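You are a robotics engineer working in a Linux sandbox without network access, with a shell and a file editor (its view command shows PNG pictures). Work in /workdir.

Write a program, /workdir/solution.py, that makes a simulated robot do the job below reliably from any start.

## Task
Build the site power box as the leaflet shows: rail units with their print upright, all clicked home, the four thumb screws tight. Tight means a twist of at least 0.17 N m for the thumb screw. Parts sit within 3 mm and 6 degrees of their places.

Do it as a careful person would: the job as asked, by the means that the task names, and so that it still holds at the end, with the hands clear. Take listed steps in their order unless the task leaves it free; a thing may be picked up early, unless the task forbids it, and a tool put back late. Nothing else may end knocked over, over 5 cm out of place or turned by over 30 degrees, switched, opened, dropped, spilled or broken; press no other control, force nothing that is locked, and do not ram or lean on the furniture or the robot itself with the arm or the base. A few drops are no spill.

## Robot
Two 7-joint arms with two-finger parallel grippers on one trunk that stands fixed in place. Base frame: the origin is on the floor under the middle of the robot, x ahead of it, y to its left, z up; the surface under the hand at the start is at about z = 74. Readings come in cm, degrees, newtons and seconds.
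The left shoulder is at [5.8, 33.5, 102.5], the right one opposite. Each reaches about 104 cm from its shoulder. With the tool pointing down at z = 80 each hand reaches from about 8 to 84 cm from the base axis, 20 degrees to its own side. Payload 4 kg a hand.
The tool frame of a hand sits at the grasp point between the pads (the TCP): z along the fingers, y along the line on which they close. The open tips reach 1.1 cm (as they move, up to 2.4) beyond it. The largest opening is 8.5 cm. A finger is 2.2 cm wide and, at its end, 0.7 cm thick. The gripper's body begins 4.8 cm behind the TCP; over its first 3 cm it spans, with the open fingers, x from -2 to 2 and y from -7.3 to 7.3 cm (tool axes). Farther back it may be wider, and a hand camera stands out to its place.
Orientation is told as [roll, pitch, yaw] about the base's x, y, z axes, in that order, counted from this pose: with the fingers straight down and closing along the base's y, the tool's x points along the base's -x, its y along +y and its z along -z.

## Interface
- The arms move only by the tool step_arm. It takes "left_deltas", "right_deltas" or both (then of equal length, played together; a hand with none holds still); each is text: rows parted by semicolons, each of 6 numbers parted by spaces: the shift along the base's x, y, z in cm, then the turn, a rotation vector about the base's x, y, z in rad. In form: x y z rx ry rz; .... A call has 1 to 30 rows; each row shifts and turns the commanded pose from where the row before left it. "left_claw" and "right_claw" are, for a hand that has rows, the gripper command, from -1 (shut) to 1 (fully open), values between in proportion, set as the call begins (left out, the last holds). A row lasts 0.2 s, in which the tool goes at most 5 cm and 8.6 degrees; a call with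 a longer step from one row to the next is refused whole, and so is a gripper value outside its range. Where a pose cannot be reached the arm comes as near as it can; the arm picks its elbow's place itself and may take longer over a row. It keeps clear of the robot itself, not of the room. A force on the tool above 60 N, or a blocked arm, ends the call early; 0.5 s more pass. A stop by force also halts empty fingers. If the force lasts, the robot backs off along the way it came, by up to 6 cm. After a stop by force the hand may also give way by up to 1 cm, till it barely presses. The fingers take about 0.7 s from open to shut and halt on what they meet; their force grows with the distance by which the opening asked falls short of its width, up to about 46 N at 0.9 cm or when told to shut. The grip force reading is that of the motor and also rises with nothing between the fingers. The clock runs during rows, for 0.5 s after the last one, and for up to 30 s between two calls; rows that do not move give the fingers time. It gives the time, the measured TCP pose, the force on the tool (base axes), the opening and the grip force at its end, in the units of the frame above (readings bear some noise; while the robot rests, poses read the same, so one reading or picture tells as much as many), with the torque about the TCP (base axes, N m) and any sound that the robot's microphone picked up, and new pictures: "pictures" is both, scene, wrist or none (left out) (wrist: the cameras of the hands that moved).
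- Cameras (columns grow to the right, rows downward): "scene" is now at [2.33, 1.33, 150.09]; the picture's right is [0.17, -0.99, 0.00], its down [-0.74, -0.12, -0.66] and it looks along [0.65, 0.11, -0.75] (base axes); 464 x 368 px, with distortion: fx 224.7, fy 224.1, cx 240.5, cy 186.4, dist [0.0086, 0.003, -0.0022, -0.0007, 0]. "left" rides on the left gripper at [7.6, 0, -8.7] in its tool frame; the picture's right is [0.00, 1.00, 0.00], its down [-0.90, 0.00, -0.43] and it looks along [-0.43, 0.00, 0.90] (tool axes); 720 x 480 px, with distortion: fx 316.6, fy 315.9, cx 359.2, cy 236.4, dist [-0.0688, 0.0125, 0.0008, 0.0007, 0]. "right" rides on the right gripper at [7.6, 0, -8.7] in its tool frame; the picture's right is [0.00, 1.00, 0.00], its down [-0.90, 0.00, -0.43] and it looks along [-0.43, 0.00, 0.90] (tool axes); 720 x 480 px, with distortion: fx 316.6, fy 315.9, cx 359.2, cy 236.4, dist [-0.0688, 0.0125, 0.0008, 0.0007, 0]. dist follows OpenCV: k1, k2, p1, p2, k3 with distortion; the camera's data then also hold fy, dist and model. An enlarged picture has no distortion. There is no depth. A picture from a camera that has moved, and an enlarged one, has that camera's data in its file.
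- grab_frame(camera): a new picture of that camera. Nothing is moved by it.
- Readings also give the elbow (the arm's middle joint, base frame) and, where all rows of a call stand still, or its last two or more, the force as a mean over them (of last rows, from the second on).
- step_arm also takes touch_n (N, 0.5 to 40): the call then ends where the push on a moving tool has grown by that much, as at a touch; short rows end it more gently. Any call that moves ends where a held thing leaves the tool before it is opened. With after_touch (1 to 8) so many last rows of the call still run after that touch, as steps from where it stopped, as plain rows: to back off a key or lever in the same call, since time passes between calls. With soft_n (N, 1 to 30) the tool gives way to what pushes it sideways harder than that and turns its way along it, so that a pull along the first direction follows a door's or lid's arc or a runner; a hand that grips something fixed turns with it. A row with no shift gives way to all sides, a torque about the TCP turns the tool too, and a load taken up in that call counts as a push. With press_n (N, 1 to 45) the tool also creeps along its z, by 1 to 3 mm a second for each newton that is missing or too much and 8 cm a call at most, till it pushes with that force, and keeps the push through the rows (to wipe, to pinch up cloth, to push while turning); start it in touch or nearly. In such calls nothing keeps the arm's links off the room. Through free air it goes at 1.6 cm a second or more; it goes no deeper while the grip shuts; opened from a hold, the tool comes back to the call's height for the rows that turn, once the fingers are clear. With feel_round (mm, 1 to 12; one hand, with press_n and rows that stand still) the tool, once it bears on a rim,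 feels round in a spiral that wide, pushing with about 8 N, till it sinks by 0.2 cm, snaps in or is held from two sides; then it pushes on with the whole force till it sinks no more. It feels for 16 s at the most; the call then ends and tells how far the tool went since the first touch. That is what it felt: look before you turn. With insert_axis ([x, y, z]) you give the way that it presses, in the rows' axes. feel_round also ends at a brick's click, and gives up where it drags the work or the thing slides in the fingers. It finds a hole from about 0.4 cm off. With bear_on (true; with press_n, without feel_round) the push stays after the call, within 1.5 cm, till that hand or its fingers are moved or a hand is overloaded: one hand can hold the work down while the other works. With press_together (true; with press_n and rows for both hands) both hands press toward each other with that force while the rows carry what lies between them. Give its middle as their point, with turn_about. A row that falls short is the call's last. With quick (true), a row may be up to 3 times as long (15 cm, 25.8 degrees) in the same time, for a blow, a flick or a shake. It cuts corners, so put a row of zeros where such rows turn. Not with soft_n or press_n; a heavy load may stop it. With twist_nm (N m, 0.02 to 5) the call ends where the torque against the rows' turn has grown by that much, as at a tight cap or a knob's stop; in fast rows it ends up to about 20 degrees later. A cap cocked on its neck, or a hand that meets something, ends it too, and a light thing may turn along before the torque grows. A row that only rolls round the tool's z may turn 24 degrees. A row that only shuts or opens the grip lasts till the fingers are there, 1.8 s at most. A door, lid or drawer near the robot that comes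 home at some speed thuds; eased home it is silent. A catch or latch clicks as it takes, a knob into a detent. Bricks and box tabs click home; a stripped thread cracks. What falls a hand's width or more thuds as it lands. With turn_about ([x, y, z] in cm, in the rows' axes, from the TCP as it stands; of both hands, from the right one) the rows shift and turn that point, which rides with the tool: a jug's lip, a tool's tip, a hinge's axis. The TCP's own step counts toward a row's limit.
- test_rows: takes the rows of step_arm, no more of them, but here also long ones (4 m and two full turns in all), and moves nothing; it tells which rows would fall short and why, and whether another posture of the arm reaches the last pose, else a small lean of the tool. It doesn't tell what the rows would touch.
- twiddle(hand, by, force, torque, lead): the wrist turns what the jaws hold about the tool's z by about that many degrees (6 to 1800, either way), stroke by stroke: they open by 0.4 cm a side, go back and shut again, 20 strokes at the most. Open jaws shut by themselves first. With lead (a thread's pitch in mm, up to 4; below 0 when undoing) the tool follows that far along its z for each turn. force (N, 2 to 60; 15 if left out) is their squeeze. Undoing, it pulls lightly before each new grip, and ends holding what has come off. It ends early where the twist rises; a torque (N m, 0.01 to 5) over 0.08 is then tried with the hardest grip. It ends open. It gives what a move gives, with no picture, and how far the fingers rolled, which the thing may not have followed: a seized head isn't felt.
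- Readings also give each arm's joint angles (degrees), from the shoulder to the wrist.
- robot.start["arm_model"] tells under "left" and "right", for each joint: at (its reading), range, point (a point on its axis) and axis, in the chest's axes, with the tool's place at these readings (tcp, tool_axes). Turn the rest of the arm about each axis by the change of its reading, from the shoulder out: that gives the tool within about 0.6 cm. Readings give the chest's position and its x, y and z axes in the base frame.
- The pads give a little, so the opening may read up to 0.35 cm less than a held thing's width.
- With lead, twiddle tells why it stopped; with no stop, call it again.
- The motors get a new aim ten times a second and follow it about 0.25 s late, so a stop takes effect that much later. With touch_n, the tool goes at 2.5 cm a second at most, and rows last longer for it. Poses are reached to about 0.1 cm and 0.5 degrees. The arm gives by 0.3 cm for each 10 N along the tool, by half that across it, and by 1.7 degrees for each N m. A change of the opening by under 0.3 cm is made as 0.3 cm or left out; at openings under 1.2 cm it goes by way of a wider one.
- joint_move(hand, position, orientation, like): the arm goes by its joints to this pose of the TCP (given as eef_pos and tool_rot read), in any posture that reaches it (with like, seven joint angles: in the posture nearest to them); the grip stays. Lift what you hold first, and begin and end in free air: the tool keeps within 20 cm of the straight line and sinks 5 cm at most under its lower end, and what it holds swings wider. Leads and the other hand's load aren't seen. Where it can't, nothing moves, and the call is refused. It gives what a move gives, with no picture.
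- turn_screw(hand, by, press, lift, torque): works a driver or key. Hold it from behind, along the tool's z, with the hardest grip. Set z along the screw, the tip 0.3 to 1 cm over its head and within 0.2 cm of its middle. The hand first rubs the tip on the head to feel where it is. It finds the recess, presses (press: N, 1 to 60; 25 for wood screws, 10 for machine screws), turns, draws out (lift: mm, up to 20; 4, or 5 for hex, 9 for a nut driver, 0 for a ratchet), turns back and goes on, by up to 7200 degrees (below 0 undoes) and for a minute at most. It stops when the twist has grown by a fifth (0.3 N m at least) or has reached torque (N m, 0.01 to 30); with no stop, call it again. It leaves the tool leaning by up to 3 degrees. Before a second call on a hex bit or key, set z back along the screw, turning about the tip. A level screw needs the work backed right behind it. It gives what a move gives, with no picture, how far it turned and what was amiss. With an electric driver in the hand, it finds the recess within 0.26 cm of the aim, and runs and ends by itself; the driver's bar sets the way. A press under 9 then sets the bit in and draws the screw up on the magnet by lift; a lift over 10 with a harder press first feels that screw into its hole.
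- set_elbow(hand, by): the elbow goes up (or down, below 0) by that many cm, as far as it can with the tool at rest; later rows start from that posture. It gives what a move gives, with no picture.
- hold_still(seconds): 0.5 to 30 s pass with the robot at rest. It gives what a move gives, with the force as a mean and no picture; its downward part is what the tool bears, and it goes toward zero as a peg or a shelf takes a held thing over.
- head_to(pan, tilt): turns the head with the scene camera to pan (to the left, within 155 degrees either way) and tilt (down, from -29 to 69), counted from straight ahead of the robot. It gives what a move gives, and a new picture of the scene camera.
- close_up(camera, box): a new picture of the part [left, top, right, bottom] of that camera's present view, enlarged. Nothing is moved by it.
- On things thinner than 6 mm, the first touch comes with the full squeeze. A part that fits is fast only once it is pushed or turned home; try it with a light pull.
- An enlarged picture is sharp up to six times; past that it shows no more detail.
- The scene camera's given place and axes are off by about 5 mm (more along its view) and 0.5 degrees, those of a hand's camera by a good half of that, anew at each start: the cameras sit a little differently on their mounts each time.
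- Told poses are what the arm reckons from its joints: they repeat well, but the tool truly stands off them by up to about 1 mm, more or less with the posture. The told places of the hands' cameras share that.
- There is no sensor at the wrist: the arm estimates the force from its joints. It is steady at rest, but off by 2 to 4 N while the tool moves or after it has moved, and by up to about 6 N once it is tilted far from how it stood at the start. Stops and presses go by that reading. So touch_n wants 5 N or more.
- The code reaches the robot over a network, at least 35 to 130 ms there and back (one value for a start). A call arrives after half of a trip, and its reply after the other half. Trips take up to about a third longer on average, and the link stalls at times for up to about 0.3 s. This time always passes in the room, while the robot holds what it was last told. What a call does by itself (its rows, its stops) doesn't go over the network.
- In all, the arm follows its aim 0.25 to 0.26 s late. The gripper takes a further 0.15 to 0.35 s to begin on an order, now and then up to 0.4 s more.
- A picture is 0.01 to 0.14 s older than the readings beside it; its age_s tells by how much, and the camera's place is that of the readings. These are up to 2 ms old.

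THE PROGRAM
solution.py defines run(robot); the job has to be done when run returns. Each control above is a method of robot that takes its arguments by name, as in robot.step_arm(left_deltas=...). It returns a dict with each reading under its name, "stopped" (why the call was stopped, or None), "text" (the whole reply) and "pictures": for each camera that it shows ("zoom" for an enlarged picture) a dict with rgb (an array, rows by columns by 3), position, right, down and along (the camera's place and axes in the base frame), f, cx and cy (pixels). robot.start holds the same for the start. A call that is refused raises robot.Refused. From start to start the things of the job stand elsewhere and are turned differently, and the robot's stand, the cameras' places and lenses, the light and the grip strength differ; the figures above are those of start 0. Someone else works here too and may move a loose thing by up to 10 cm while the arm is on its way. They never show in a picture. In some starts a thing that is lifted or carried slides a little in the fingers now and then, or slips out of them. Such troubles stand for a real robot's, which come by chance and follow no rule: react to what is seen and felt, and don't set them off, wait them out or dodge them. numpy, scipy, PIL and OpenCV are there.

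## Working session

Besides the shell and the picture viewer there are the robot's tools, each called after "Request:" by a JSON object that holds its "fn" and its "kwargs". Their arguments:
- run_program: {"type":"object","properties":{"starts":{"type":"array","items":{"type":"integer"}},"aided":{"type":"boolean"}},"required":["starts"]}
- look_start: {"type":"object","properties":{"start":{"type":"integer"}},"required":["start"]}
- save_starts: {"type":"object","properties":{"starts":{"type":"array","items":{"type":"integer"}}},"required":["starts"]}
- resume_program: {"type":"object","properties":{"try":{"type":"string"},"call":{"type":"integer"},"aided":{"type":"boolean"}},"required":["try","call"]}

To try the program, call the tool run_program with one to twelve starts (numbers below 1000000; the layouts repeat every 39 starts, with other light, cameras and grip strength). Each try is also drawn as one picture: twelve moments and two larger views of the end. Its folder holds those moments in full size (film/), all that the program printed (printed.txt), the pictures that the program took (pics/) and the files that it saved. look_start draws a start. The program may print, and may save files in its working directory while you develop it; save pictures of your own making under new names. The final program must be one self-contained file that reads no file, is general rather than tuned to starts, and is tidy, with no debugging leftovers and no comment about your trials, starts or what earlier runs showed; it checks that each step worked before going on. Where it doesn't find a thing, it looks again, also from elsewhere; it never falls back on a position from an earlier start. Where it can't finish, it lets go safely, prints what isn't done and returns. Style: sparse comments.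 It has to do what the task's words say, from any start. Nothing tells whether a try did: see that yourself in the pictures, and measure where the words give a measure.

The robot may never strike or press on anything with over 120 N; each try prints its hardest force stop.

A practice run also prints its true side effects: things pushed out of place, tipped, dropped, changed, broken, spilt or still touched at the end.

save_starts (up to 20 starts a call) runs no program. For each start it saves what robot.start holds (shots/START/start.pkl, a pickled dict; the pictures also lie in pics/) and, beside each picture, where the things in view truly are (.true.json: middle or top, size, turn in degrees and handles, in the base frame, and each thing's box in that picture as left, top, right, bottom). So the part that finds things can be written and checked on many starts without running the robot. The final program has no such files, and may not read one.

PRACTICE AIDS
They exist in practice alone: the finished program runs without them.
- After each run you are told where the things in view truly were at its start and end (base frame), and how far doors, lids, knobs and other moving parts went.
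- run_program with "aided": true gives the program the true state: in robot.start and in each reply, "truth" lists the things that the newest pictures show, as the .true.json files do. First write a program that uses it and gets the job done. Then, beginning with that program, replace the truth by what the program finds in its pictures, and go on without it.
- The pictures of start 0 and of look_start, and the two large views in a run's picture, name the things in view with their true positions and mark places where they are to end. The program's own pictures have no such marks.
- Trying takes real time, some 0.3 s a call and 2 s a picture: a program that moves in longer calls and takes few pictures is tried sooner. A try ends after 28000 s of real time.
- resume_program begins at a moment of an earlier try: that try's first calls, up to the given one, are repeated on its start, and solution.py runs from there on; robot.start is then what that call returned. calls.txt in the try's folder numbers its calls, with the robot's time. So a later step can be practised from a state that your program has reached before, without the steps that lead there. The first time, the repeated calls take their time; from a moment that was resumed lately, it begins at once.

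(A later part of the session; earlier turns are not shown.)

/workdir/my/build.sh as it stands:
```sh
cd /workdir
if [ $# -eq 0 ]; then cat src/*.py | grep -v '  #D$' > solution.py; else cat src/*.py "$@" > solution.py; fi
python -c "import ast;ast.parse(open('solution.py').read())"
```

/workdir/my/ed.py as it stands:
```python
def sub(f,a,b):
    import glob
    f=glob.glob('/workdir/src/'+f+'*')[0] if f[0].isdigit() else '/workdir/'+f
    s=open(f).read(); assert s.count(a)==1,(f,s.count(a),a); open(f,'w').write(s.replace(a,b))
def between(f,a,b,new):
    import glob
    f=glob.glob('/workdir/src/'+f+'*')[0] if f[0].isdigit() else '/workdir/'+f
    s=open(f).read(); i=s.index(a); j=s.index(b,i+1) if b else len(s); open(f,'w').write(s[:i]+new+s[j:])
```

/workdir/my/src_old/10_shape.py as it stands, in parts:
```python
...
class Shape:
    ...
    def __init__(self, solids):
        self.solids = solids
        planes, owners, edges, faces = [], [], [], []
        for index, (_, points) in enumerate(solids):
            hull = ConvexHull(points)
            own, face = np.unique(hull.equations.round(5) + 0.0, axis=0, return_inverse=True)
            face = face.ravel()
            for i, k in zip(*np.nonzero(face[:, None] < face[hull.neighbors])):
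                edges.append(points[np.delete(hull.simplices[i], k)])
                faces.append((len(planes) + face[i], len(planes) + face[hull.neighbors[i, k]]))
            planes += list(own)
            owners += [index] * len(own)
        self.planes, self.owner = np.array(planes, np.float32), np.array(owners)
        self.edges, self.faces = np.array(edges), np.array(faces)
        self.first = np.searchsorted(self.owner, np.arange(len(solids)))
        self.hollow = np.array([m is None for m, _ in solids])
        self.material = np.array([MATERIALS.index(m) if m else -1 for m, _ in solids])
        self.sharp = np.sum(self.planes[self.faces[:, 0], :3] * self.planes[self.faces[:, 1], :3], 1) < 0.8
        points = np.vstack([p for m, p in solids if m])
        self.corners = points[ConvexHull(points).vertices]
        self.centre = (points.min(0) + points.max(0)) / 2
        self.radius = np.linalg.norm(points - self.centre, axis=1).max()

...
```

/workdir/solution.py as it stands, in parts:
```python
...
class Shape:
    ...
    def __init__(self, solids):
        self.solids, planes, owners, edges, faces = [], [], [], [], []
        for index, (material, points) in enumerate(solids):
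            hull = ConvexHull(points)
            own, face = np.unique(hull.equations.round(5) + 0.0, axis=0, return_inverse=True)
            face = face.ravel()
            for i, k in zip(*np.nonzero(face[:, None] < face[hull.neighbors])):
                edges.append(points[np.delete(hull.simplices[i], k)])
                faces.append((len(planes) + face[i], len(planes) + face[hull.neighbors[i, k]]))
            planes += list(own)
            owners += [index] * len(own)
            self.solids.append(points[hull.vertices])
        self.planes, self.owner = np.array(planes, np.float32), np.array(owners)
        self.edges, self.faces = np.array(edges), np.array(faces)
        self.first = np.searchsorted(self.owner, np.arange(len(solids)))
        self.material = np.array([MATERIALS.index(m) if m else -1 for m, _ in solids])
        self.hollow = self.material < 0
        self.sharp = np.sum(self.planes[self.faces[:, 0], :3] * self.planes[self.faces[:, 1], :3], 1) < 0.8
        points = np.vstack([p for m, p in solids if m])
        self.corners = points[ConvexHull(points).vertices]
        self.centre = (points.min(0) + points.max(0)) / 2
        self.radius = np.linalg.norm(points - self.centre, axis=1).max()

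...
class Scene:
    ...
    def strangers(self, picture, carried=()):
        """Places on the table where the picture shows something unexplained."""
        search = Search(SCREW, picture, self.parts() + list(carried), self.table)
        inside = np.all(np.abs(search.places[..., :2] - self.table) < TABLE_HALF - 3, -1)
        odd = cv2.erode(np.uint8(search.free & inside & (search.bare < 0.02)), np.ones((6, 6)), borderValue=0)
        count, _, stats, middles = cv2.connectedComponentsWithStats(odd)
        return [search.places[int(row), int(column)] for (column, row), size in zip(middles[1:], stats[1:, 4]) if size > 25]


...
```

```bash
cd /workdir && sed -n 1600,1900p solution.py
```

```text
        paths = (self.route(self.aim, joints, hub, relief, ()) for hub in [*self.hubs(self.aim, relief)[:6], inward])
        self.free(next(filter(None, paths), None) or glide(self.aim, raised(self.aim, max(0, 101 - self.aim[2, 3]))))
        for hub, _ in fresh:
            with suppress(Failed):
                return self.swing(hub)


# ---------------------------------------------------------------- planning

ELBOW_ROOM = 14


class Move(NamedTuple):
    """Take a thing with an arm and a grasp, and put it at a place: in an anchor's frame, on the table, or (None) wherever it can go."""
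    cost: float
    thing: Thing
    arm: Arm = None
    grasp: Grasp = None
    place: np.ndarray = None
    anchor: Thing = None

    @property
    def goal(self):
        return self.place if self.anchor is None else self.anchor.pose @ self.place

    @property
    def tool(self):
        return self.thing.pose @ self.grasp.tool

    @property
    def viewpoint(self):
        """From where the thing is checked before it is taken; a screw shows best from above."""
        tool = best = self.tool
        if self.thing.kind is SCREW and (tool @ self.arm.mount)[2, 2] > -0.7:
            best = pose(tool[:3, 3], aligning(tool[:3, 2], -Z) @ tool[:3, :3])
        return self.arm.within_reach(*map(standoff, [best, *glide(best, tool)]))

    @contextmanager
    def shunned_on_failure(self):
        try:
            yield
        except Failed:
            if not self.arm.emptied:
                self.thing.shunned.append((self.arm, self.grasp.family))
            raise


def upright(at):
    return bool(at[2, 2] > 0.9)


def standoff(tool):
    return raised(backed(tool, 3), 5)


class Planner:
    """Finds the next move that brings one thing nearer to its seat; given some leeway for the fingers, it also tries awkward ways."""

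    def __init__(self, scene, arms, thing, seat, *ignored, leeway=0.0):
        self.scene, self.arms, self.thing, self.kind, self.seat = scene, arms, thing, thing.kind, seat
        self.leeway, self.steepest = max(leeway, 0.1 * thing.astray), 76 if leeway else 61
        self.bold = self.leeway > 0
        self.grasps, self.relief = grasps_of(thing.kind, self.bold), scene.relief(thing, *ignored)

    def costs(self, at, wanted=True, lift=6.0, ease=45, steepest=None, slant=0.2):
        """What it costs each arm to hold the thing at a pose with each grasp."""
        tools = at @ self.grasps.tools
        chosen = np.flatnonzero(wanted & (tilt(tools) < (steepest or self.steepest)) & (np.abs(tools[:, 2, 1]) < slant))
        chosen = chosen[has_room(tools[chosen], self.grasps.widths[chosen], self.grasps.openings[chosen], self.relief, self.leeway)]
        costs, tools = np.full((len(self.arms), len(tools)), np.inf), tools[chosen]
        for k, arm in enumerate(self.arms):
            costs[k, chosen] = arm.kinematics.strain(raised(tools[:, None], [0, lift])).mean(1) + (tilt(tools) / ease) ** 2 + 8 * tools[:, 2, 1] ** 2
        return costs

    def leading(self, costs, count):
        """Marks the cheapest few grasps of each family."""
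        costs, marked = costs.min(0), np.zeros(costs.shape[1], bool)
        for family in np.unique(self.grasps.families[np.isfinite(costs)]):
            members = np.flatnonzero((self.grasps.families == family) & np.isfinite(costs))
            marked[members[np.argsort(costs[members])[:count]]] = True
        return marked

    @cached_property
    def taking(self):
        tools = standoff(self.thing.pose @ self.grasps.tools)
        way = [np.minimum(distance(arm.aim, tools) / 8, 1) + np.minimum(angle(arm.aim, tools) / 60, 1) for arm in self.arms]
        lift = self.relief.lacking(self.thing.pose, bulk_points(self.kind), 3) + 1
        costs = self.costs(self.thing.pose, lift=lift, slant=0.72 if self.thing.astray else 0.2) + self.grasps.costs + np.array(way)
        for (arm, family), failures in Counter(self.thing.shunned).items():
            costs[self.arms.index(arm), self.grasps.families == family] += 4 * failures ** 2
        return costs

    def seating(self, place, wanted=True, anchor=None):
        at = (anchor or self.scene.case).pose @ place
        lift = self.relief.lacking(at, bulk_points(self.kind), 2)
        sideways = np.degrees(np.arccos(-(at @ self.grasps.tools @ self.arms[0].mount)[:, 2, 2]))
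        unseen = (np.maximum(sideways - 55, 0) / 12) ** 2
        if self.kind is SCREW:
            return self.costs(at, wanted, lift) + unseen + 1.5 * (sideways < 28)
        return self.costs(at, wanted, lift, 18, 31 + 15 * self.bold) + unseen

    def cheapest(self, costs, place, anchor=None):
        arm, grasp = np.unravel_index(costs.argmin(), costs.shape)
        return Move(costs[arm, grasp], self.thing, self.arms[arm], self.grasps[grasp], place, anchor)

    def direct(self):
        wanted = self.leading(self.taking, 4) if self.kind is SCREW else np.isfinite(self.taking).any(0)
        places = self.seat @ self.kind.same
        return min((self.cheapest(self.taking + self.seating(place, wanted), place, self.scene.case) for place in places), key=lambda m: m.cost)

    def onward(self, rest):
        """For each arm and grasp: the cost of the move after the thing has been put down in a rest."""
        if upright(rest) or self.kind is SCREW:
            wanted = np.abs((rest @ self.grasps.tools)[:, 2, 1]) < 0.2
            return np.min([self.seating(place, wanted) for place in self.seat @ self.kind.same], 0) + self.grasps.costs
        tools = self.kind.rests[0] @ self.grasps.tools
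        return np.tile(np.where(tilt(tools) < self.steepest, (tilt(tools) / 45) ** 2 + self.grasps.costs, np.inf), (len(self.arms), 1))

    def free_spots(self, rest, near, spots=None, away=None):
        """Poses on the table with room around them, and what each costs, the handiest first."""
        case = self.scene.case.former if self.scene.case.pose is None else self.scene.case.pose
        if spots is None:
            places = grid(*[middle + np.arange(7 - half, half - 7, 3.5) for middle, half in zip(self.scene.table, TABLE_HALF)], [0])
            spots = (pose(places)[:, None] @ yawed(heading(case) + np.arange(0, 360, 30)) @ rest).reshape(-1, 4, 4)
        points = apply(spots, bulk_points(self.kind))
        free, roomy = [self.relief.under(points, k).max(1) < TABLE_Z + Relief.MARGINS[k] + 0.05 for k in (2, 3)]
        extra = (distance(spots, near) + distance(spots, case)) / 30 + 1.5 * ~roomy + self.relief.brink(spots) / 4
        if away is not None:
            free &= distance(spots[:, None], away).min(1) > ELBOW_ROOM + 2 + self.kind.shape.radius
        nearest = np.flatnonzero(free)[np.argsort(extra[free])][:1500]
        return spots[nearest], extra[nearest]

    def stow(self, arm):
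        """Where an arm can set down what it holds: in a rest, else in the most upright stance, else as it hangs from the hand."""
        hanging = self.kind.lowered(pose(rotation=DOWN) @ arm.hold)
        hanging = raised(hanging, max(0, TABLE_Z + 0.3 + fingertip(arm.grasp.width) - (hanging @ inv(arm.hold))[2, 3]))
        ways, moves = [(rest, 2 * (not upright(rest))) for rest in self.kind.all_rests], []
        ways += [(stance, 15 - 8 * stance[2, 2]) for stance in self.kind.stances if self.kind is not SCREW] + [(hanging, 25)]
        for rest, penalty in ways:
            spots, extra = self.free_spots(rest, arm.aim)
            tools = spots @ inv(arm.hold)
            costs = extra + penalty + arm.kinematics.strain(raised(tools, 3)) + (tilt(tools) / 45) ** 2 + angle(arm.aim, tools) / 60
            best = np.argsort(costs)[:100]
            best = best[(tilt(tools[best]) < 70) & has_room(tools[best], arm.grasp.width, arm.grasp.opening, self.relief, 0.1)]
            moves += [Move(costs[k], self.thing, arm, arm.grasp, spots[k]) for k in best[:1] if np.isfinite(costs[k])]
        if not moves:
            raise Failed(f"there is no room for the {self.kind.name}")
        return min(moves, key=lambda m: m.cost)

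    def sound(self, rest):
        """The grasps that keep the fingers level and off the table when the thing is in a rest."""
        tips = backed(rest @ self.grasps.tools, -fingertip(self.grasps.widths))
        lowest = tips[:, 2, 3] - 1.1 * np.abs(tips[:, 2, 0]) + self.leeway
        return (tilt(tips) < self.steepest) & (np.abs(tips[:, 2, 1]) < 0.2) & (lowest > TABLE_Z + Relief.MARGINS[0])

    def via(self, rest, spots=None, away=None):
        """The best move to a free spot on the table from which the thing can go on."""
        onward = self.onward(rest)
        spots, extra = self.free_spots(rest, self.thing.pose, spots, away)
        if upright(rest):
            extra = extra + angle(spots[:, None], self.scene.case.pose @ self.kind.same).min(1) / 120
        legs, hopes = [], extra
        for costs in (self.taking, onward):
            costs = np.where(self.sound(rest), costs, np.inf)
            legs.append((costs, self.leading(costs, 8)))
            hope = np.full(len(spots), np.inf)
            for k, arm in enumerate(self.arms):
                best = np.flatnonzero(self.leading(costs[k:k + 1], 1))
                best = best[np.argsort(costs[k, best])[:8]]
                if len(best) and len(spots):
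                    there = raised(spots[:, None] @ self.grasps.tools[best], 4)
                    hope = np.minimum(hope, (arm.kinematics.strain(there) + (tilt(there) / 45) ** 2 + costs[k, best]).min(1))
            hopes = hopes + hope
        best = Move(np.inf, self.thing)
        for k in np.argsort(hopes)[:120]:
            if hopes[k] > best.cost - 0.3 or not np.isfinite(hopes[k]):
                break
            first, second = [costs + self.costs(spots[k], wanted) for costs, wanted in legs]
            best = min(best, self.cheapest(first + second.min() + extra[k], spots[k]), key=lambda m: m.cost)
        return best

    def drag(self):
        """Slides the thing under the shut fingertips to the nearest spot at which it can be taken."""
        thing, yaws = self.thing, heading(self.scene.case.pose) + np.arange(0, 360, 30)
        corners = apply(thing.pose, self.kind.shape.corners)
        top = corners[corners[:, 2] > corners[:, 2].max() - 0.05].mean(0)
        yaw, lean, shift = grid(yaws, spaced(-67.5, 67.5, 7.5), [0, -0.7, 0.7]).T
        tips = top + turn("z", yaw) @ X * shift[:, None] + np.outer(1.1 * np.abs(np.sin(np.radians(lean))), Z)
        tools = backed(pose(tips, turn("z", yaw) @ turn("y", lean) @ DOWN), fingertip(0))
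        skin = self.kind.shape.surface(250)[0]
        skin = skin[self.relief.under(apply(thing.pose, skin), 0) < apply(thing.pose, skin)[:, 2] + 0.2]
        for length in (3, 6, 10, 15):
            moves = []
            for direction in turn("z", yaws) @ X:
                way = pose(np.outer(spaced(0, length, 1.0), direction))
                on_table = np.all(np.abs((top + length * direction)[:2] - self.scene.table) < TABLE_HALF - 6)
                if on_table and self.relief.lacking(way[1:] @ thing.pose, skin, 0).max() < 0.3:
                    paths, there = way[:, None] @ tools, way[-1] @ thing.pose
                    clear = has_room(paths.reshape(-1, 4, 4), 0.0, 0.0, self.relief).reshape(len(way), -1).all(0)
                    efforts = np.where(clear, [arm.kinematics.strain(paths).max(0) + tilt(tools) / 10 for arm in self.arms], np.inf)
                    arm, k = np.unravel_index(efforts.argmin(), efforts.shape)
                    if np.isfinite(efforts[arm, k]):
                        touch = Grasp(inv(thing.pose) @ tools[k], 0.0, 0.0, 0.0, -1)
                        moves.append(Move(efforts[arm, k] + self.costs(there).min(), thing, self.arms[arm], touch, there))
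            if moves and np.isfinite((best := min(moves, key=lambda m: m.cost)).cost):
                return best
        return Move(np.inf, thing)

    def move(self, earlier=None):
        """Straight to the seat if that can be done well, else by way of the table."""
        thing, kind = self.thing, self.kind
        direct = self.direct() if thing.pose[2, 2] > 0.2 or kind is SCREW else Move(np.inf, thing)
        if direct.cost < 12 + 4 * thing.handled and (thing.oriented or not thing.astray):
            return direct
        if earlier is not None and earlier.anchor is None and earlier.place is not None and earlier.grasp.width:
            again = self.via(kind.settled(earlier.place), earlier.place[None])
            if again.cost < earlier.cost + 2:
                return again
        moves = [direct._replace(cost=direct.cost + 10 * (not thing.oriented))] + ([] if kind is SCREW else [self.via(kind.rests[0])])
        if min(m.cost for m in moves) > 28 and (thing.astray or kind is BUSBAR):
            restless = ~np.any([self.sound(rest) for rest in kind.all_rests], 0)
            moves.append(self.cheapest(self.taking + 25 + 4 * restless, None))
        elif min(m.cost for m in moves) > 28 and not upright(thing.pose):
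            moves.append(self.via(kind.lowered(thing.pose)))
        return min(moves, key=lambda m: m.cost)


def clearing_move(scene, arms, thing, seat, leeway):
    """A move that takes away a neighbour which is in the way of a thing or of its seat, or None."""
    def possible(without):
        return np.isfinite(Planner(scene, arms, thing, seat, *without, leeway=leeway).move().cost)

    ends = np.array([thing.pose, scene.case.pose @ seat])
    gaps = {t: distance(ends, t.pose).min() - t.kind.shape.radius for t in scene.known if t is not thing and t.kind.holds}
    near = [t for t in sorted(gaps, key=gaps.get)[:5] if gaps[t] < ELBOW_ROOM]
    if possible(near):
        for neighbour in [n for n in near if not possible([t for t in near if t is not n])] or near:
            kind = neighbour.kind
            planner = Planner(scene, arms, neighbour, pose(dict(STEPS)[kind]), leeway=leeway)
            for rest in [kind.rests[0]] * (kind is not SCREW) + [kind.lowered(neighbour.pose)]:
                move = planner.via(rest, away=ends)
                if np.isfinite(move.cost):
                    return move


def next_move(scene, arms, things, seat, earlier=None):
    """The best next move for one of several like things; failing that, one that clears a neighbour away or drags a thing free."""
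    def choices():
        for leeway in (0.0, 0.1):
            yield [Planner(scene, arms, thing, seat, leeway=leeway).move(earlier) for thing in things]
            yield from ([clearing_move(scene, arms, thing, seat, leeway)] for thing in things)
        yield [Planner(scene, arms, thing, seat).drag() for thing in things if thing.handled < 4]
        yield [Planner(scene, arms, thing, seat, leeway=0.3).move(earlier) for thing in things]
        yield [Planner(scene, arms, thing, seat).drag() for thing in things]

    for moves in choices():
        if moves := [move for move in moves if move and np.isfinite(move.cost)]:
            return min(moves, key=lambda m: m.cost)
    raise Failed(f"no way to take the {things[0].kind.name}")


def meeting(scene, giver, taker):
    """Where a busbar held edgeways is handed over, with each hand leaning to its own side, and the taker's grasp."""
    relief, held_at, choices = scene.relief(), inv(giver.hold)[0, 3], []
    turns = pose(rotation=(turn("z", [0, 25, -25, 180, 155, 205])[:, None] @ turn("x", [45, -45])).reshape(-1, 3, 3))
    places = (pose(grid(spaced(45, 70, 5), spaced(-15, 15, 5), [TABLE_Z + 13]))[:, None] @ turns).reshape(-1, 4, 4)
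    for flip in (0, 180):
        tips = pose((held_at - np.copysign(5.8, held_at), 0, 0.6), turn("z", flip) @ DOWN)
        grasp, costs = Grasp(backed(tips, fingertip(1.0)), 1.0, 2.6, 0.0, -1), relief.brink(places) / 4
        for arm, tools in ((giver, places @ inv(giver.hold)), (taker, places @ grasp.tool)):
            fine = (tools[:, 1, 2] * arm.kinematics.side < 0) & (tilt(tools) < 60) & (relief.lacking(tools, arm.bulk, 3) < 0)
            costs = costs + np.where(fine, arm.kinematics.strain(tools), np.inf)
        choices.append((costs.min(), places[costs.argmin()], grasp))
    cost, place, grasp = min(choices, key=lambda choice: choice[0])
    if not np.isfinite(cost):
        raise Failed("the hands cannot meet")
    return place, grasp


def best_stroke(scene, arms, screw, seat):
    """An arm and its clockwise stroke about a standing screw, as tool poses in the case's frame; the hand leans if it must."""
    relief, choices = Relief(scene.table, scene.parts(screw)), []
    for arm, lean, height in itertools.product(arms, (0, 15, -15, 30, -30, 45, -45), (2.8, 3.1, 3.4)):
        turns = turn("z", np.arange(0, -540, -7.5)) @ turn("y", lean) @ DOWN
        local = backed(pose(apply(seat, (height + SCREW_TRAVEL) * Z), turns), fingertip(SCREW_HEAD) - 0.8)
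        tools = scene.case.pose @ local
        strain = np.maximum(arm.kinematics.strain(tools), arm.kinematics.strain(raised(tools, 4)))
        for level, points in enumerate(hand_points(SCREW_HEAD + 0.8, SCREW_HEAD + 1)):
            strain[relief.lacking(tools, points, level) > 0] = np.inf
        for count in (7, 10, 13, 19, 25):
            costs = np.lib.stride_tricks.sliding_window_view(strain, count).max(1) + 70 / count + abs(lean) / 12 + 3 * height
            choices.append((costs.min() + (arm is not arms[0]), arm, local[costs.argmin():][:count:1 if lean else 3]))
    cost, arm, stroke = min(choices, key=lambda choice: choice[0])
    if not np.isfinite(cost):
        raise Failed("a thumb screw is out of reach")
    return arm, stroke


# ---------------------------------------------------------------- the job

AHEAD, AT_HAND = (150, 10, 570, 290), (70, 10, 650, 397)
```

```bash
cd /workdir && sed -n 1900,2340p solution.py
```

```text
AHEAD, AT_HAND = (150, 10, 570, 290), (70, 10, 650, 397)
WIDE_VIEWS = [(-19, 16), (-19, 45), (7, 45), (7, 16)]
CLOSE_VIEWS = [(-22, 11), (-22, 32), (-22, 53), (0, 53), (0, 32), (0, 11), (20, 11), (20, 32), (20, 53)]
ROUND_VIEWS = [(40, range(90, 271, 30), (0, 25, 45)), (33, (100, 115, 130), (45,)), (33, (230, 245, 260), (45,))]
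CLICKING = RAIL_UNITS + OUTLETS + [WINDOW]
TIGHT = 0.22


class Job:
    def __init__(self, robot):
        readings = dict(robot.start)
        self.arms = [Arm(robot, name, readings) for name in HANDS]
        self.scene = Scene(table_middle(robot.start["pictures"]["scene"]))
        self.active = self.arms[0]

    def park(self, arm):
        arm.travel(pose((36, 48 * arm.kinematics.side, 105), turn("z", 180) @ DOWN), self.scene.relief(), opening=WIDEST)

    def use(self, arm):
        if self.active is not arm:
            self.park(self.active)
        self.active = arm

    # ------------------------------------------------------------ looking

    def overlook(self, point, far, arms=None, yaws=range(90, 271, 30), leans=(0, 25, 45)):
        """A picture of a point from far cm away, or None if there is no way there."""
        choices = []
        for arm in arms or self.arms:
            turns = pose(rotation=(turn("z", yaws)[:, None] @ turn("y", leans) @ DOWN).reshape(-1, 3, 3))
            cameras = turns @ arm.mount
            tools = pose(point - far * cameras[:, :3, :3] @ unit(np.array([0, -0.27, 1])) - cameras[:, :3, 3]) @ turns
            costs = arm.kinematics.strain(tools) + angle(arm.aim, tools) / 90 + 3 * (arm is not self.active)
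            choices.append((costs.min(), arm, tools[costs.argmin()]))
        cost, arm, tool = min(choices, key=lambda choice: choice[0])
        if np.isfinite(cost):
            with suppress(Failed):
                self.use(arm)
                arm.travel(tool, self.scene.relief(), opening=WIDEST)
                return arm.picture(AHEAD)

    def sweep(self, arm, views, far):
        """Pictures of the arm's half of the table, one by one."""
        for x, y in views:
            place = np.r_[self.scene.table + (x, y * arm.kinematics.side), TABLE_Z]
            picture = self.overlook(place, far, [arm], [180], [25]) or self.overlook(place, far - 3, [arm])
            if picture:
                yield picture

    def survey(self):
        scene, pictures = self.scene, []
        for arm in self.arms:
            arm.line(raised(arm.aim, max(0, 105 - arm.aim[2, 3])), opening=WIDEST)
        for arm in self.arms[::-1]:
            own = list(self.sweep(arm, WIDE_VIEWS, 48))
            own += filter(None, [self.overlook(np.r_[scene.table - (9, 0), TABLE_Z], 36, [arm], [yaw]) for yaw in (115, 245)])
            arm.camera.balance(own)
            pictures += own
        scene.align(pictures)
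        scene.search(pictures, LARGE, single=True)
        calibrate(pictures, scene.known, [])
        scene.find_leaflet(pictures)
        scene.search(pictures)
        calibrate(pictures, [t for t in scene.known if t.kind not in (LEAFLET, WINDOW, SCREW, BUSBAR)], [])
        if scene.lost:
            self.recover([place for picture in pictures for place in scene.strangers(picture)])

    def rescan(self, place, wanted=()):
        """Looks at a place from above and, if one of the wanted things is missing or may have fallen, from two sides."""
        scene, pictures, focus, unsure = self.scene, [], place, wanted
        for far, yaws, leans in ROUND_VIEWS:
            if unsure and len(pictures) == 1:
                focus = scene.trace(unsure[0], pictures, place) if unsure[0].pose is None else unsure[0].centre
            if (unsure or not pictures) and (picture := self.overlook(np.r_[focus[:2], TABLE_Z + 2], far, None, yaws, leans)):
                pictures.append(picture)
                scene.recheck(pictures)
                scene.search(pictures, levels=[SURE])
                unsure = [thing for thing in wanted if thing.kind.holds and (thing.pose is None or thing.former is None)]
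        if pictures:
            for thing in unsure:
                scene.hunt(thing, pictures, focus)
            scene.confirm(pictures[0], place)
            scene.search(pictures, levels=[CONVINCING] * 2)

    def recover(self, suspects=()):
        """Looks for lost things: where they were and at unexplained places, then all over the table and in the case."""
        scene, tried = self.scene, []
        for _ in range(3):
            for thing in scene.lost:
                if thing.pose is None and thing.last is not None:
                    place, thing.last = thing.last, None
                    self.rescan(place, [thing])
        for place in suspects:
            if scene.lost and all(np.linalg.norm(place - other) > 8 for other in tried):
                tried.append(place)
                self.rescan(place)
        for arm in sorted(self.arms, key=lambda arm: arm is not self.active):
            views = self.sweep(arm, CLOSE_VIEWS, 36)
            while scene.lost and (picture := next(views, None)):
                scene.recheck([picture])
                scene.search([picture])
                tried += scene.strangers(picture)
        for place in [t.centre for t in scene.known if t is scene.case] + tried[:6]:
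            if scene.lost:
                self.rescan(place, scene.lost)
        for thing in scene.lost:
            thing.last = None

    def find(self, kind):
        """The loose things of a kind; those astray come before the others."""
        scene = self.scene
        if any(t.last is not None for t in scene.lost) or not {kind, CASE} <= {t.kind for t in scene.known}:
            self.recover()
        for wanted in (CASE, kind):
            if not any(t.kind is wanted for t in scene.known):
                raise Failed(f"the {wanted.name} is not to be seen")
        things = [t for t in scene.known if t.kind is kind]
        return [t for t in things if t.astray] or things

    def look(self, arm, focus, slides=SLIDES[:1]):
        """Checks the surroundings of a point from where the hand is; returns the places near it that are unexplained."""
        scene, picture = self.scene, arm.picture(AT_HAND, shadow=1.0)
        carried = self.check_hold(arm, picture, slides) if arm.held else []
        scene.confirm(picture, focus, carried)
        return [place for place in scene.strangers(picture, carried) if np.linalg.norm((place - focus)[:2]) < 10]

    def check_hold(self, arm, picture, slides):
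        """Measures how the thing lies in the fingers."""
        thing, others, pads = arm.held, self.scene.parts(), backed(arm.tool, 1 - fingertip(arm.gap))
        if arm.emptied:
            raise Failed(f"the {thing.kind.name} slipped")
        thing.pose = arm.tool @ arm.hold
        if refit(thing, [picture], others, IN_HAND, SLID, pads, slides) < BELIED * thing.kind.plainness:
            refit(thing, [picture], others, IN_HAND, SLID, pads, SLIDES)
        thing.oriented = thing.oriented or upright(thing.pose) and orient(thing, [picture], others)
        arm.hold = inv(arm.tool) @ thing.pose
        return thing.parts

    def approach(self, kind, seat):
        """Plans a move and checks it from close by until it holds."""
        scene, move, seen, examined = self.scene, None, None, False
        for attempt in range(7):
            things = self.find(kind)
            move = next_move(scene, self.arms, [move.thing] if move and move.thing in things else things, seat, move)
            arm, thing, view, before = move.arm, move.thing, move.viewpoint, move.thing.pose
            if seen is thing and arm is self.active and (attempt > 3 or distance(arm.aim, view) < 8 and angle(arm.aim, view) < 35):
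                return move
            with move.shunned_on_failure():
                self.use(arm)
                arm.travel(view, self.scene.relief(), glide(view, move.tool), WIDEST)
            odd = self.look(arm, thing.centre)
            seen = thing if all(t.last is None for t in scene.lost) else None
            if seen and not examined and (odd or move.anchor is not None and not thing.oriented):
                self.rescan(odd[0] if odd else thing.centre)
                seen, examined = None, True
            elif seen and attempt > 1 and distance(before, thing.pose) < 0.3 and angle(before, thing.pose) < 4:
                return move
        raise Failed(f"the {kind.name} could not be made out")

    # ------------------------------------------------------------ handling

    def take(self, move):
        arm, thing, grasp, tool = move.arm, move.thing, move.grasp, move.tool
        along_pads = unit(Z - tool[2, 1] * tool[:3, 1])
        way = [pose(2.5 * along_pads) @ tool] * bool(along_pads[2] < 0.98) + [tool]
        arm.travel(way[0], self.scene.relief(), way, grasp.opening)
        if not all(arm.lower(at, 12, 0.3) for at in way):
            raise Failed(f"the fingers met something at the {thing.kind.name}")
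        arm.grip(0.0)
        if thing.kind is SCREW and SCREW_HEAD < arm.gap < grasp.width:
            grasp = grasp._replace(width=round(arm.gap, 1))
        if not -0.45 < arm.gap - grasp.width < 0.25:
            arm.grip(grasp.opening)
            arm.line(raised(way[0], 2))
            self.scene.lose(thing, gone=True)
            raise Failed(f"the fingers did not close on the {thing.kind.name}")
        arm.held, arm.hold, arm.grasp, arm.clicked = thing, inv(grasp.tool), grasp, False
        self.scene.things.remove(thing)

    def hand_over(self, giver):
        """Passes a busbar that is held edgeways to the other hand, which can stand it up."""
        taker = next(arm for arm in self.arms if arm is not giver)
        place, grasp = meeting(self.scene, giver, taker)
        self.hover(Move(0, giver.held, giver, giver.grasp, place))
        tool = giver.tool @ giver.hold @ grasp.tool
        try:
            taker.travel(backed(tool, 6), self.scene.relief(), [tool], grasp.opening)
            if taker.lower(tool, 12, 0.3):
                taker.grip(0.0)
            if abs(taker.gap - grasp.width) > 0.3:
                taker.grip(grasp.opening)
                taker.line(backed(tool, 6))
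                raise Failed("the busbar could not be handed over")
        except Failed:
            self.park(taker)
            raise
        taker.held, taker.hold, taker.grasp = giver.held, inv(grasp.tool), grasp
        giver.held, self.active = None, taker
        giver.grip(giver.grasp.opening)
        giver.line(backed(giver.aim, 8))
        self.park(giver)

    def drag(self, move):
        arm, thing, tool = move.arm, move.thing, move.tool
        shift = move.goal @ inv(thing.pose)
        arm.travel(tool, self.scene.relief(), [shift @ tool], 0.0)
        arm.lower(raised(tool, -0.6), 7, 0)
        if abs(arm.tool[2, 3] - tool[2, 3]) < 0.4:
            pressing = raised(arm.aim, -0.25)
            arm.run([pressing] + glide(pressing, shift @ pressing, 0.6))
            thing.pose = move.goal
        arm.line(raised(arm.aim, 2.5), 0.6)
        thing.handled += 1
        self.scene.lose(thing)

    def release(self, arm):
        thing = arm.held
        thing.pose = arm.tool @ arm.hold
        arm.grip(arm.grasp.opening)
        arm.held = None
        arm.line(raised(arm.aim, 2.5), 1.25)
        return thing

    def leave(self, thing, astray=False):
        """Enters a thing that the hand has let go of among those that lie about."""
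        self.scene.things.append(thing)
        thing.astray, thing.trust, thing.handled = astray, 1, thing.handled + 1
        if astray or thing.kind.at_rest(thing.pose):
            thing.put(thing.pose)
        else:
            self.scene.lose(thing, gone=True)

    def hover(self, move, slides=SLIDES[:1]):
        """Lifts the held thing, brings it straight over its place and returns the tool's pose at that place."""
        arm, scene = move.arm, self.scene
        arm.free(glide(arm.aim, raised(arm.aim, 1.5), 0.75))
        for _ in range(3):
            arm.travel(move.goal @ inv(arm.hold), scene.relief())
            self.look(arm, move.goal[:3, 3], slides)
            if move.anchor is not None and move.anchor.pose is None:
                raise Failed("the case has moved")
            tool = move.goal @ inv(arm.hold)
            above = raised(tool, arm.aim[2, 3] - tool[2, 3])
            if distance(above, arm.aim) < 1 and angle(above, arm.aim) < 6:
                break
        planned = move.goal @ arm.grasp.tool
        slid = distance(tool, planned) > 0.5 or angle(tool, planned) > 5
        if slid and not has_room(tool[None], arm.grasp.width, arm.grasp.opening, scene.relief(), 0.4)[0]:
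            raise Failed(f"the {move.thing.kind.name} has slid in the fingers")
        arm.free(glide(arm.aim, above))
        return tool

    def set_down(self, move):
        arm = move.arm
        tool = self.hover(move)
        arm.lower(raised(tool, -0.15), 10, 0.8)
        if arm.emptied:
            raise Failed(f"the {move.thing.kind.name} slipped")
        if distance(arm.tool, tool) > 1.25:
            self.scene.block(move.goal)
            raise Failed(f"the {move.thing.kind.name} could not be set down")
        self.leave(self.release(arm))

    def gauge(self, arm, tool):
        """Touches the cover beside the hole with the screw's tip; returns the tool's pose at the hole, corrected by what was felt."""
        case, relief = self.scene.case.pose, self.scene.relief()
        inward = -np.sign(apply(inv(case), (tool @ arm.hold)[:3, 3]))
        spots = pose(np.array([(1.1, 0, 0), (0.8, 0.8, 0), (0, 1.1, 0)]) * inward @ case[:3, :3].T) @ raised(tool, SCREW_SINK)
        spot = spots[np.argmin(relief.lacking(spots, np.vstack(hand_points(SCREW_HEAD, SCREW_HEAD)[:2]), 1))]
        arm.free(glide(arm.aim, raised(spot, arm.aim[2, 3] - spot[2, 3])))
        arm.lower(raised(spot, 0.9), 10, 0.3)
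        arm.lower(raised(spot, -1.0), 10, 0, 0.15)
        error = arm.tool[2, 3] - spot[2, 3]
        if arm.emptied or abs(error) > 0.85:
            raise Failed("the thumb screw has slid in the fingers")
        return raised(tool, error)

    def feel_in(self, arm, tool, radius):
        """Lowers the held thing at its place, then at spots around that, until it sinks in."""
        kind = arm.held.kind
        allowed, depth, step, stretch = 0.7 if kind in RAIL_UNITS + OUTLETS else 0.32, 1.5, 2.0, 1
        if kind is SCREW:
            tool, allowed, depth, step, stretch = self.gauge(arm, tool), 0.18, 0.7, 0.15, 2
        across = unit(tool[:3, 1] * (1, 1, 0))
        ring = turn("z", [0, 180, 60, 240, 120, 300])[:, :2, 0] @ [stretch * np.cross(across, Z), across]
        for aside in [0 * X, *(radius * ring)]:
            spot = pose(aside) @ tool
            if aside.any() or kind is SCREW:
                arm.free([raised(arm.aim, 0.6), raised(spot, arm.aim[2, 3] + 0.6 - spot[2, 3])])
            sunk = arm.lower(raised(spot, -depth), 10, depth + allowed, step)
            if arm.emptied:
                raise Failed(f"the {kind.name} slipped")
            if sunk:
                return arm.tool[2, 3] - tool[2, 3] > -0.6 * depth
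        return False

    def press_home(self, arm):
        """Presses the held part down; one that should click and does not is pressed harder and tried with a light pull."""
        kind = arm.held.kind
        if kind not in (SCREW, COVER):
            arm.line(raised(arm.aim, -5), 1.0, touch_n=40)
        if kind not in CLICKING or arm.clicked:
            return True
        rest = arm.aim
        arm.run(glide(rest, raised(rest, -1.5), 0.3) + [raised(rest, -1.5), rest])
        if arm.clicked or arm.line(raised(rest, 1), 0.25, touch_n=7)["stopped"]:
            arm.line(rest)
            return True
        return False

    def seat(self, move):
        arm, thing, kind = move.arm, move.thing, move.thing.kind
        twins = move.goal @ kind.same
        home = kind in CLICKING and np.any((distance(twins, thing.pose) < 0.5) & (angle(twins, thing.pose) < 5)) and self.press_home(arm)
        for radius, slides, along in ((0.15, SLIDES[:1], 0), (0.3, SLIDES, 0.3), (0.2, SLIDES, -0.3)):
            # The window's ends do not show in the hand, so it is also tried further along.
            trial = move._replace(place=move.place @ pose(along * X * (kind is WINDOW)))
            home = home or self.feel_in(arm, self.hover(trial, slides), radius) and self.press_home(arm)
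        if not home:
            raise Failed(f"the {kind.name} does not go into its place")
        self.release(arm)

    def run_down(self, arm, stroke):
        """Turns a screw with the full grip: first past the length of its thread, then until two slow twists in a row meet the torque."""
        step, met = angle(stroke[0], stroke[1]), 0
        for turned in np.arange(0, 2 * SCREW_TURN, step * (len(stroke) - 1)):
            arm.grip(0.0)
            if abs(arm.gap - SCREW_HEAD) > 0.4:
                raise Failed("the fingers did not close on the thumb screw")
            slow = round(22 / step) if turned > SCREW_TURN + 90 else 0
            met = met + 1 if slow and "torque" in (arm.line(stroke[slow], 1.7, twist_nm=TIGHT)["stopped"] or "") else 0
            if met == 2:
                return
            arm.free(glide(arm.aim, stroke[slow]) * met + stroke[slow + 1:])
            arm.grip(SCREW_HEAD + 1)
            arm.free(stroke[-2::-1])
        raise Failed("a thumb screw does not tighten")

    def tighten(self, screw, seat):
        scene = self.scene
        arm, stroke = best_stroke(scene, sorted(self.arms, key=lambda arm: arm is not self.active), screw, seat)
        self.use(arm)
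        arm.travel(arm.within_reach(standoff(scene.case.pose @ stroke[0])), scene.relief(), scene.case.pose @ stroke, WIDEST)
        self.look(arm, screw.centre)
        if not self.standing([screw], seat):
            raise Failed("a thumb screw does not stand in its hole")
        stroke = list(scene.case.pose @ stroke)
        arm.travel(stroke[0], scene.relief(), stroke, SCREW_HEAD + 1)
        try:
            if not arm.lower(stroke[0], 12, 0.3):
                raise Failed("the fingers met something at the thumb screw")
            self.run_down(arm, stroke)
        finally:
            arm.grip(SCREW_HEAD + 1)
            arm.line(raised(arm.aim, 3))
        scene.things.remove(screw)

    def standing(self, screws, seat):
        """The screw that stands in a seat, if any."""
        case = self.scene.case.pose
        return next((s for s in screws if case is not None and s.pose is not None and upright(s.pose) and distance(s.pose, case @ seat) < 0.9), None)

    def let_go(self):
        """Frees the hand: sets down what it holds, also if that has turned in the fingers, or notes where it fell."""
        arm, scene = self.active, self.scene
        for attempt in range(4):
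            if arm.emptied:
                thing, arm.held = arm.held, None
                if arm.gap > 0.4:
                    arm.lower(raised(arm.aim, TABLE_Z - arm.aim[2, 3]), 10, 0)
                    arm.grip(min(arm.gap + 1, WIDEST))
                thing.pose = pose(np.clip(arm.trail[:3, 3] - arm.tool[:3, 3], -4, 4)) @ arm.tool @ arm.hold
                scene.things.append(thing)
                scene.lose(thing, gone=True)
                thing.shunned = []
                arm.line(arm.within_reach(raised(arm.aim, 7)))
            with suppress(Exception):
                if arm.held and attempt < 3:
                    self.set_down(Planner(scene, self.arms, arm.held, None).stow(arm))
                elif arm.held:
                    arm.lower(raised(arm.aim, TABLE_Z - arm.aim[2, 3]), 10, 0)
                    self.leave(self.release(arm))

    def advance(self, kind, seat):
        """One move toward fitting a part; tells whether it is fitted."""
        things = self.find(kind)
        if kind is SCREW and (screw := self.standing(things, seat)):
            self.tighten(screw, seat)
            return True
        move = self.approach(kind, raised(seat, SCREW_TRAVEL * (kind is SCREW)))
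        if not move.grasp.width:
            self.drag(move)
            return False
        with move.shunned_on_failure():
            self.take(move)
            if move.place is None:
                if kind is BUSBAR and move.grasp.width > 2:
                    self.hand_over(move.arm)
                self.let_go()
            elif move.anchor is None:
                self.set_down(move)
            else:
                self.seat(move)
        if move.anchor is not None and kind is SCREW:
            move.thing.pose = move.goal
            self.leave(move.thing, astray=True)
        return move.anchor is not None and kind is not SCREW

    def fit_part(self, kind, seat):
        """Works on a part until it is fitted; after every second mishap it takes a fresh look at the part and the case."""
        scene, troubles = self.scene, []
        for _ in range(18):
            try:
                if self.advance(kind, seat):
                    return scene.case.seated.append((kind, seat))
            except Exception as failure:
                troubles.append(str(failure))
                self.let_go()
                if troubles.count(troubles[-1]) > 4:
                    break
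                if len(troubles) % 2 == 0 and not scene.lost:
                    for place in [t.centre for t in scene.known if t.kind in (kind, CASE)]:
                        self.rescan(place)
        raise Failed(troubles[-1] if troubles else f"the {kind.name} could not be brought to its place")

    def undone(self):
        return [f"{kind.name} not {'tight' if kind is SCREW else 'fitted'}" for kind, _ in STEPS[len(self.scene.case.seated):]]


def run(robot):
    job = Job(robot)
    try:
        job.survey()
        for kind, place in STEPS:
            job.fit_part(kind, pose(place))
    except Exception as failure:
        print(f"Stopped: {failure}.")
    for arm in job.arms:
        with suppress(Failed):
            job.park(arm)
    print("Not done: " + ", ".join(job.undone()) if job.undone() else "The power box is built.")
```

```bash
cd /workdir && grep -n '  #D$' src/*.py; cat > /tmp/chk.py <<'E'
import ast,builtins,re,collections
src=open('solution.py').read(); t=ast.parse(src)
defs=collections.Counter(); uses=collections.Counter()
for n in ast.walk(t):
    if isinstance(n,(ast.FunctionDef,ast.ClassDef)): defs[n.name]+=1
    elif isinstance(n,ast.Name):
        (defs if isinstance(n.ctx,ast.Store) else uses)[n.id]+=1
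    elif isinstance(n,ast.Attribute):
        (defs if isinstance(n.ctx,ast.Store) else uses)[n.attr]+=1
    elif isinstance(n,ast.arg): defs[n.arg]+=1
    elif isinstance(n,ast.alias): defs[(n.asname or n.name).split('.')[0]]+=1
    elif isinstance(n,ast.ExceptHandler) and n.name: defs[n.name]+=1
print('unused',[d for d in defs if not uses[d]])
names={n.id for n in ast.walk(t) if isinstance(n,ast.Name) and isinstance(n.ctx,ast.Load)}
print('undefined',[n for n in names if n not in defs and not hasattr(builtins,n)])
# unused args/locals per function
for f in ast.walk(t):
    if isinstance(f,ast.FunctionDef):
        st={n.id for n in ast.walk(f) if isinstance(n,ast.Name) and isinstance(n.ctx,ast.Store)}|{a.arg for a in f.args.args}
        ld={n.id for n in ast.walk(f) if isinstance(n,ast.Name) and isinstance(n.ctx,ast.Load)}
        u=st-ld-{'_','self'}
        if u: print(f.name,u)
print(max(map(len,src.splitlines())))
E
python /tmp/chk.py; grep -n -B3 "^# -----" solution.py | head -80; python -c "
import solution,time;print('ok')"
```

```text
src/30_scene.py:76:        leaflet.merit = judge(leaflet, pictures, self.parts(leaflet))  #D
src/30_scene.py:120:                    thing.merit = merit  #D
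src/30_scene.py:161:        thing.merit, thing.score = trials[0][:2]  #D
src/30_scene.py:173:                thing.merit = merit  #D
src/30_scene.py:187:                thing.merit = merit  #D
src/60_job.py:139:        thing.merit = judge(thing, [picture], others)  #D
src/60_job.py:279:        log("  gauge %.2f" % error)  #D
src/60_job.py:297:            log("  proud %.2f" % (arm.tool[2, 3] - tool[2, 3]))  #D
src/60_job.py:349:        log("NOTE stroke", arm.name, len(stroke), tilt(stroke[0]).round())  #D
src/60_job.py:425:                log("FAILED", failure, "" if isinstance(failure, Failed) else traceback.format_exc())  #D
unused ['_']
undefined []
__init__ {'material'}
strangers {'count'}
154
24-    """A step did not work; the caller may look again and retry."""
25-
26-
27:# ---------------------------------------------------------------- poses
--
110-    return np.linspace(low, high, int(np.ceil((high - low) / step - 1e-6)) + 1)
111-
112-
113:# ---------------------------------------------------------------- colours
--
171-    return np.max(paled + [0.5 * likeness(colour, GREY, False)], 0) * np.clip((colour[..., 0] - 55) / 20, 0, 1)
172-
173-
174:# ---------------------------------------------------------------- shapes
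--
292-    return depth, material, normal, owner
293-
294-
295:# ---------------------------------------------------------------- the parts
--
558-def finger_shape(gap):
559-    tips, links, _ = hand_boxes(gap, gap)
560-    return Shape([block("black", *[np.add(span(side), (-0.1, 0.1)) for side in box]) for box in tips + links])
561:# ---------------------------------------------------------------- seeing
--
1002-        return list(zip(scores[kept], poses[kept]))
1003-
1004-
1005:# ---------------------------------------------------------------- the table and what is on it
--
1221-        return [search.places[int(row), int(column)] for (column, row), size in zip(middles[1:], stats[1:, 4]) if size > 25]
1222-
1223-
1224:# ---------------------------------------------------------------- room to move, ways to hold
--
1335-    return np.degrees(np.arccos(np.clip(-tools[..., 2, 2], -1, 1)))
1336-
1337-
1338:# ---------------------------------------------------------------- arms
--
1604-                return self.swing(hub)
1605-
1606-
1607:# ---------------------------------------------------------------- planning
--
1895-    return arm, stroke
1896-
1897-
1898:# ---------------------------------------------------------------- the job
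ok
```

```bash
cd /workdir && printf '\n\n' >> src/15_parts.py && cat > /tmp/e.py <<'E'
from ed import *
sub('30','count, _, stats, middles = cv2.connectedComponentsWithStats(odd)','_, _, stats, middles = cv2.connectedComponentsWithStats(odd)')
sub('10','for index, (material, points) in enumerate(solids):','for index, (_, points) in enumerate(solids):')
E
PYTHONPATH=/workdir/my python /tmp/e.py && bash my/build.sh && python /tmp/chk.py && sed -n 558,566p solution.py && md5sum solution.py && cp solution.py my/solution_clean_036.py
```

```text
unused ['_']
undefined []
154
def finger_shape(gap):
    tips, links, _ = hand_boxes(gap, gap)
    return Shape([block("black", *[np.add(span(side), (-0.1, 0.1)) for side in box]) for box in tips + links])


# ---------------------------------------------------------------- seeing

def camera_pose(shot):
    u, _, v = np.linalg.svd(np.c_[shot["right"], shot["down"], shot["along"]])
9b5a1f549063ec83dc0dd61bb44e0ae5  solution.py
```

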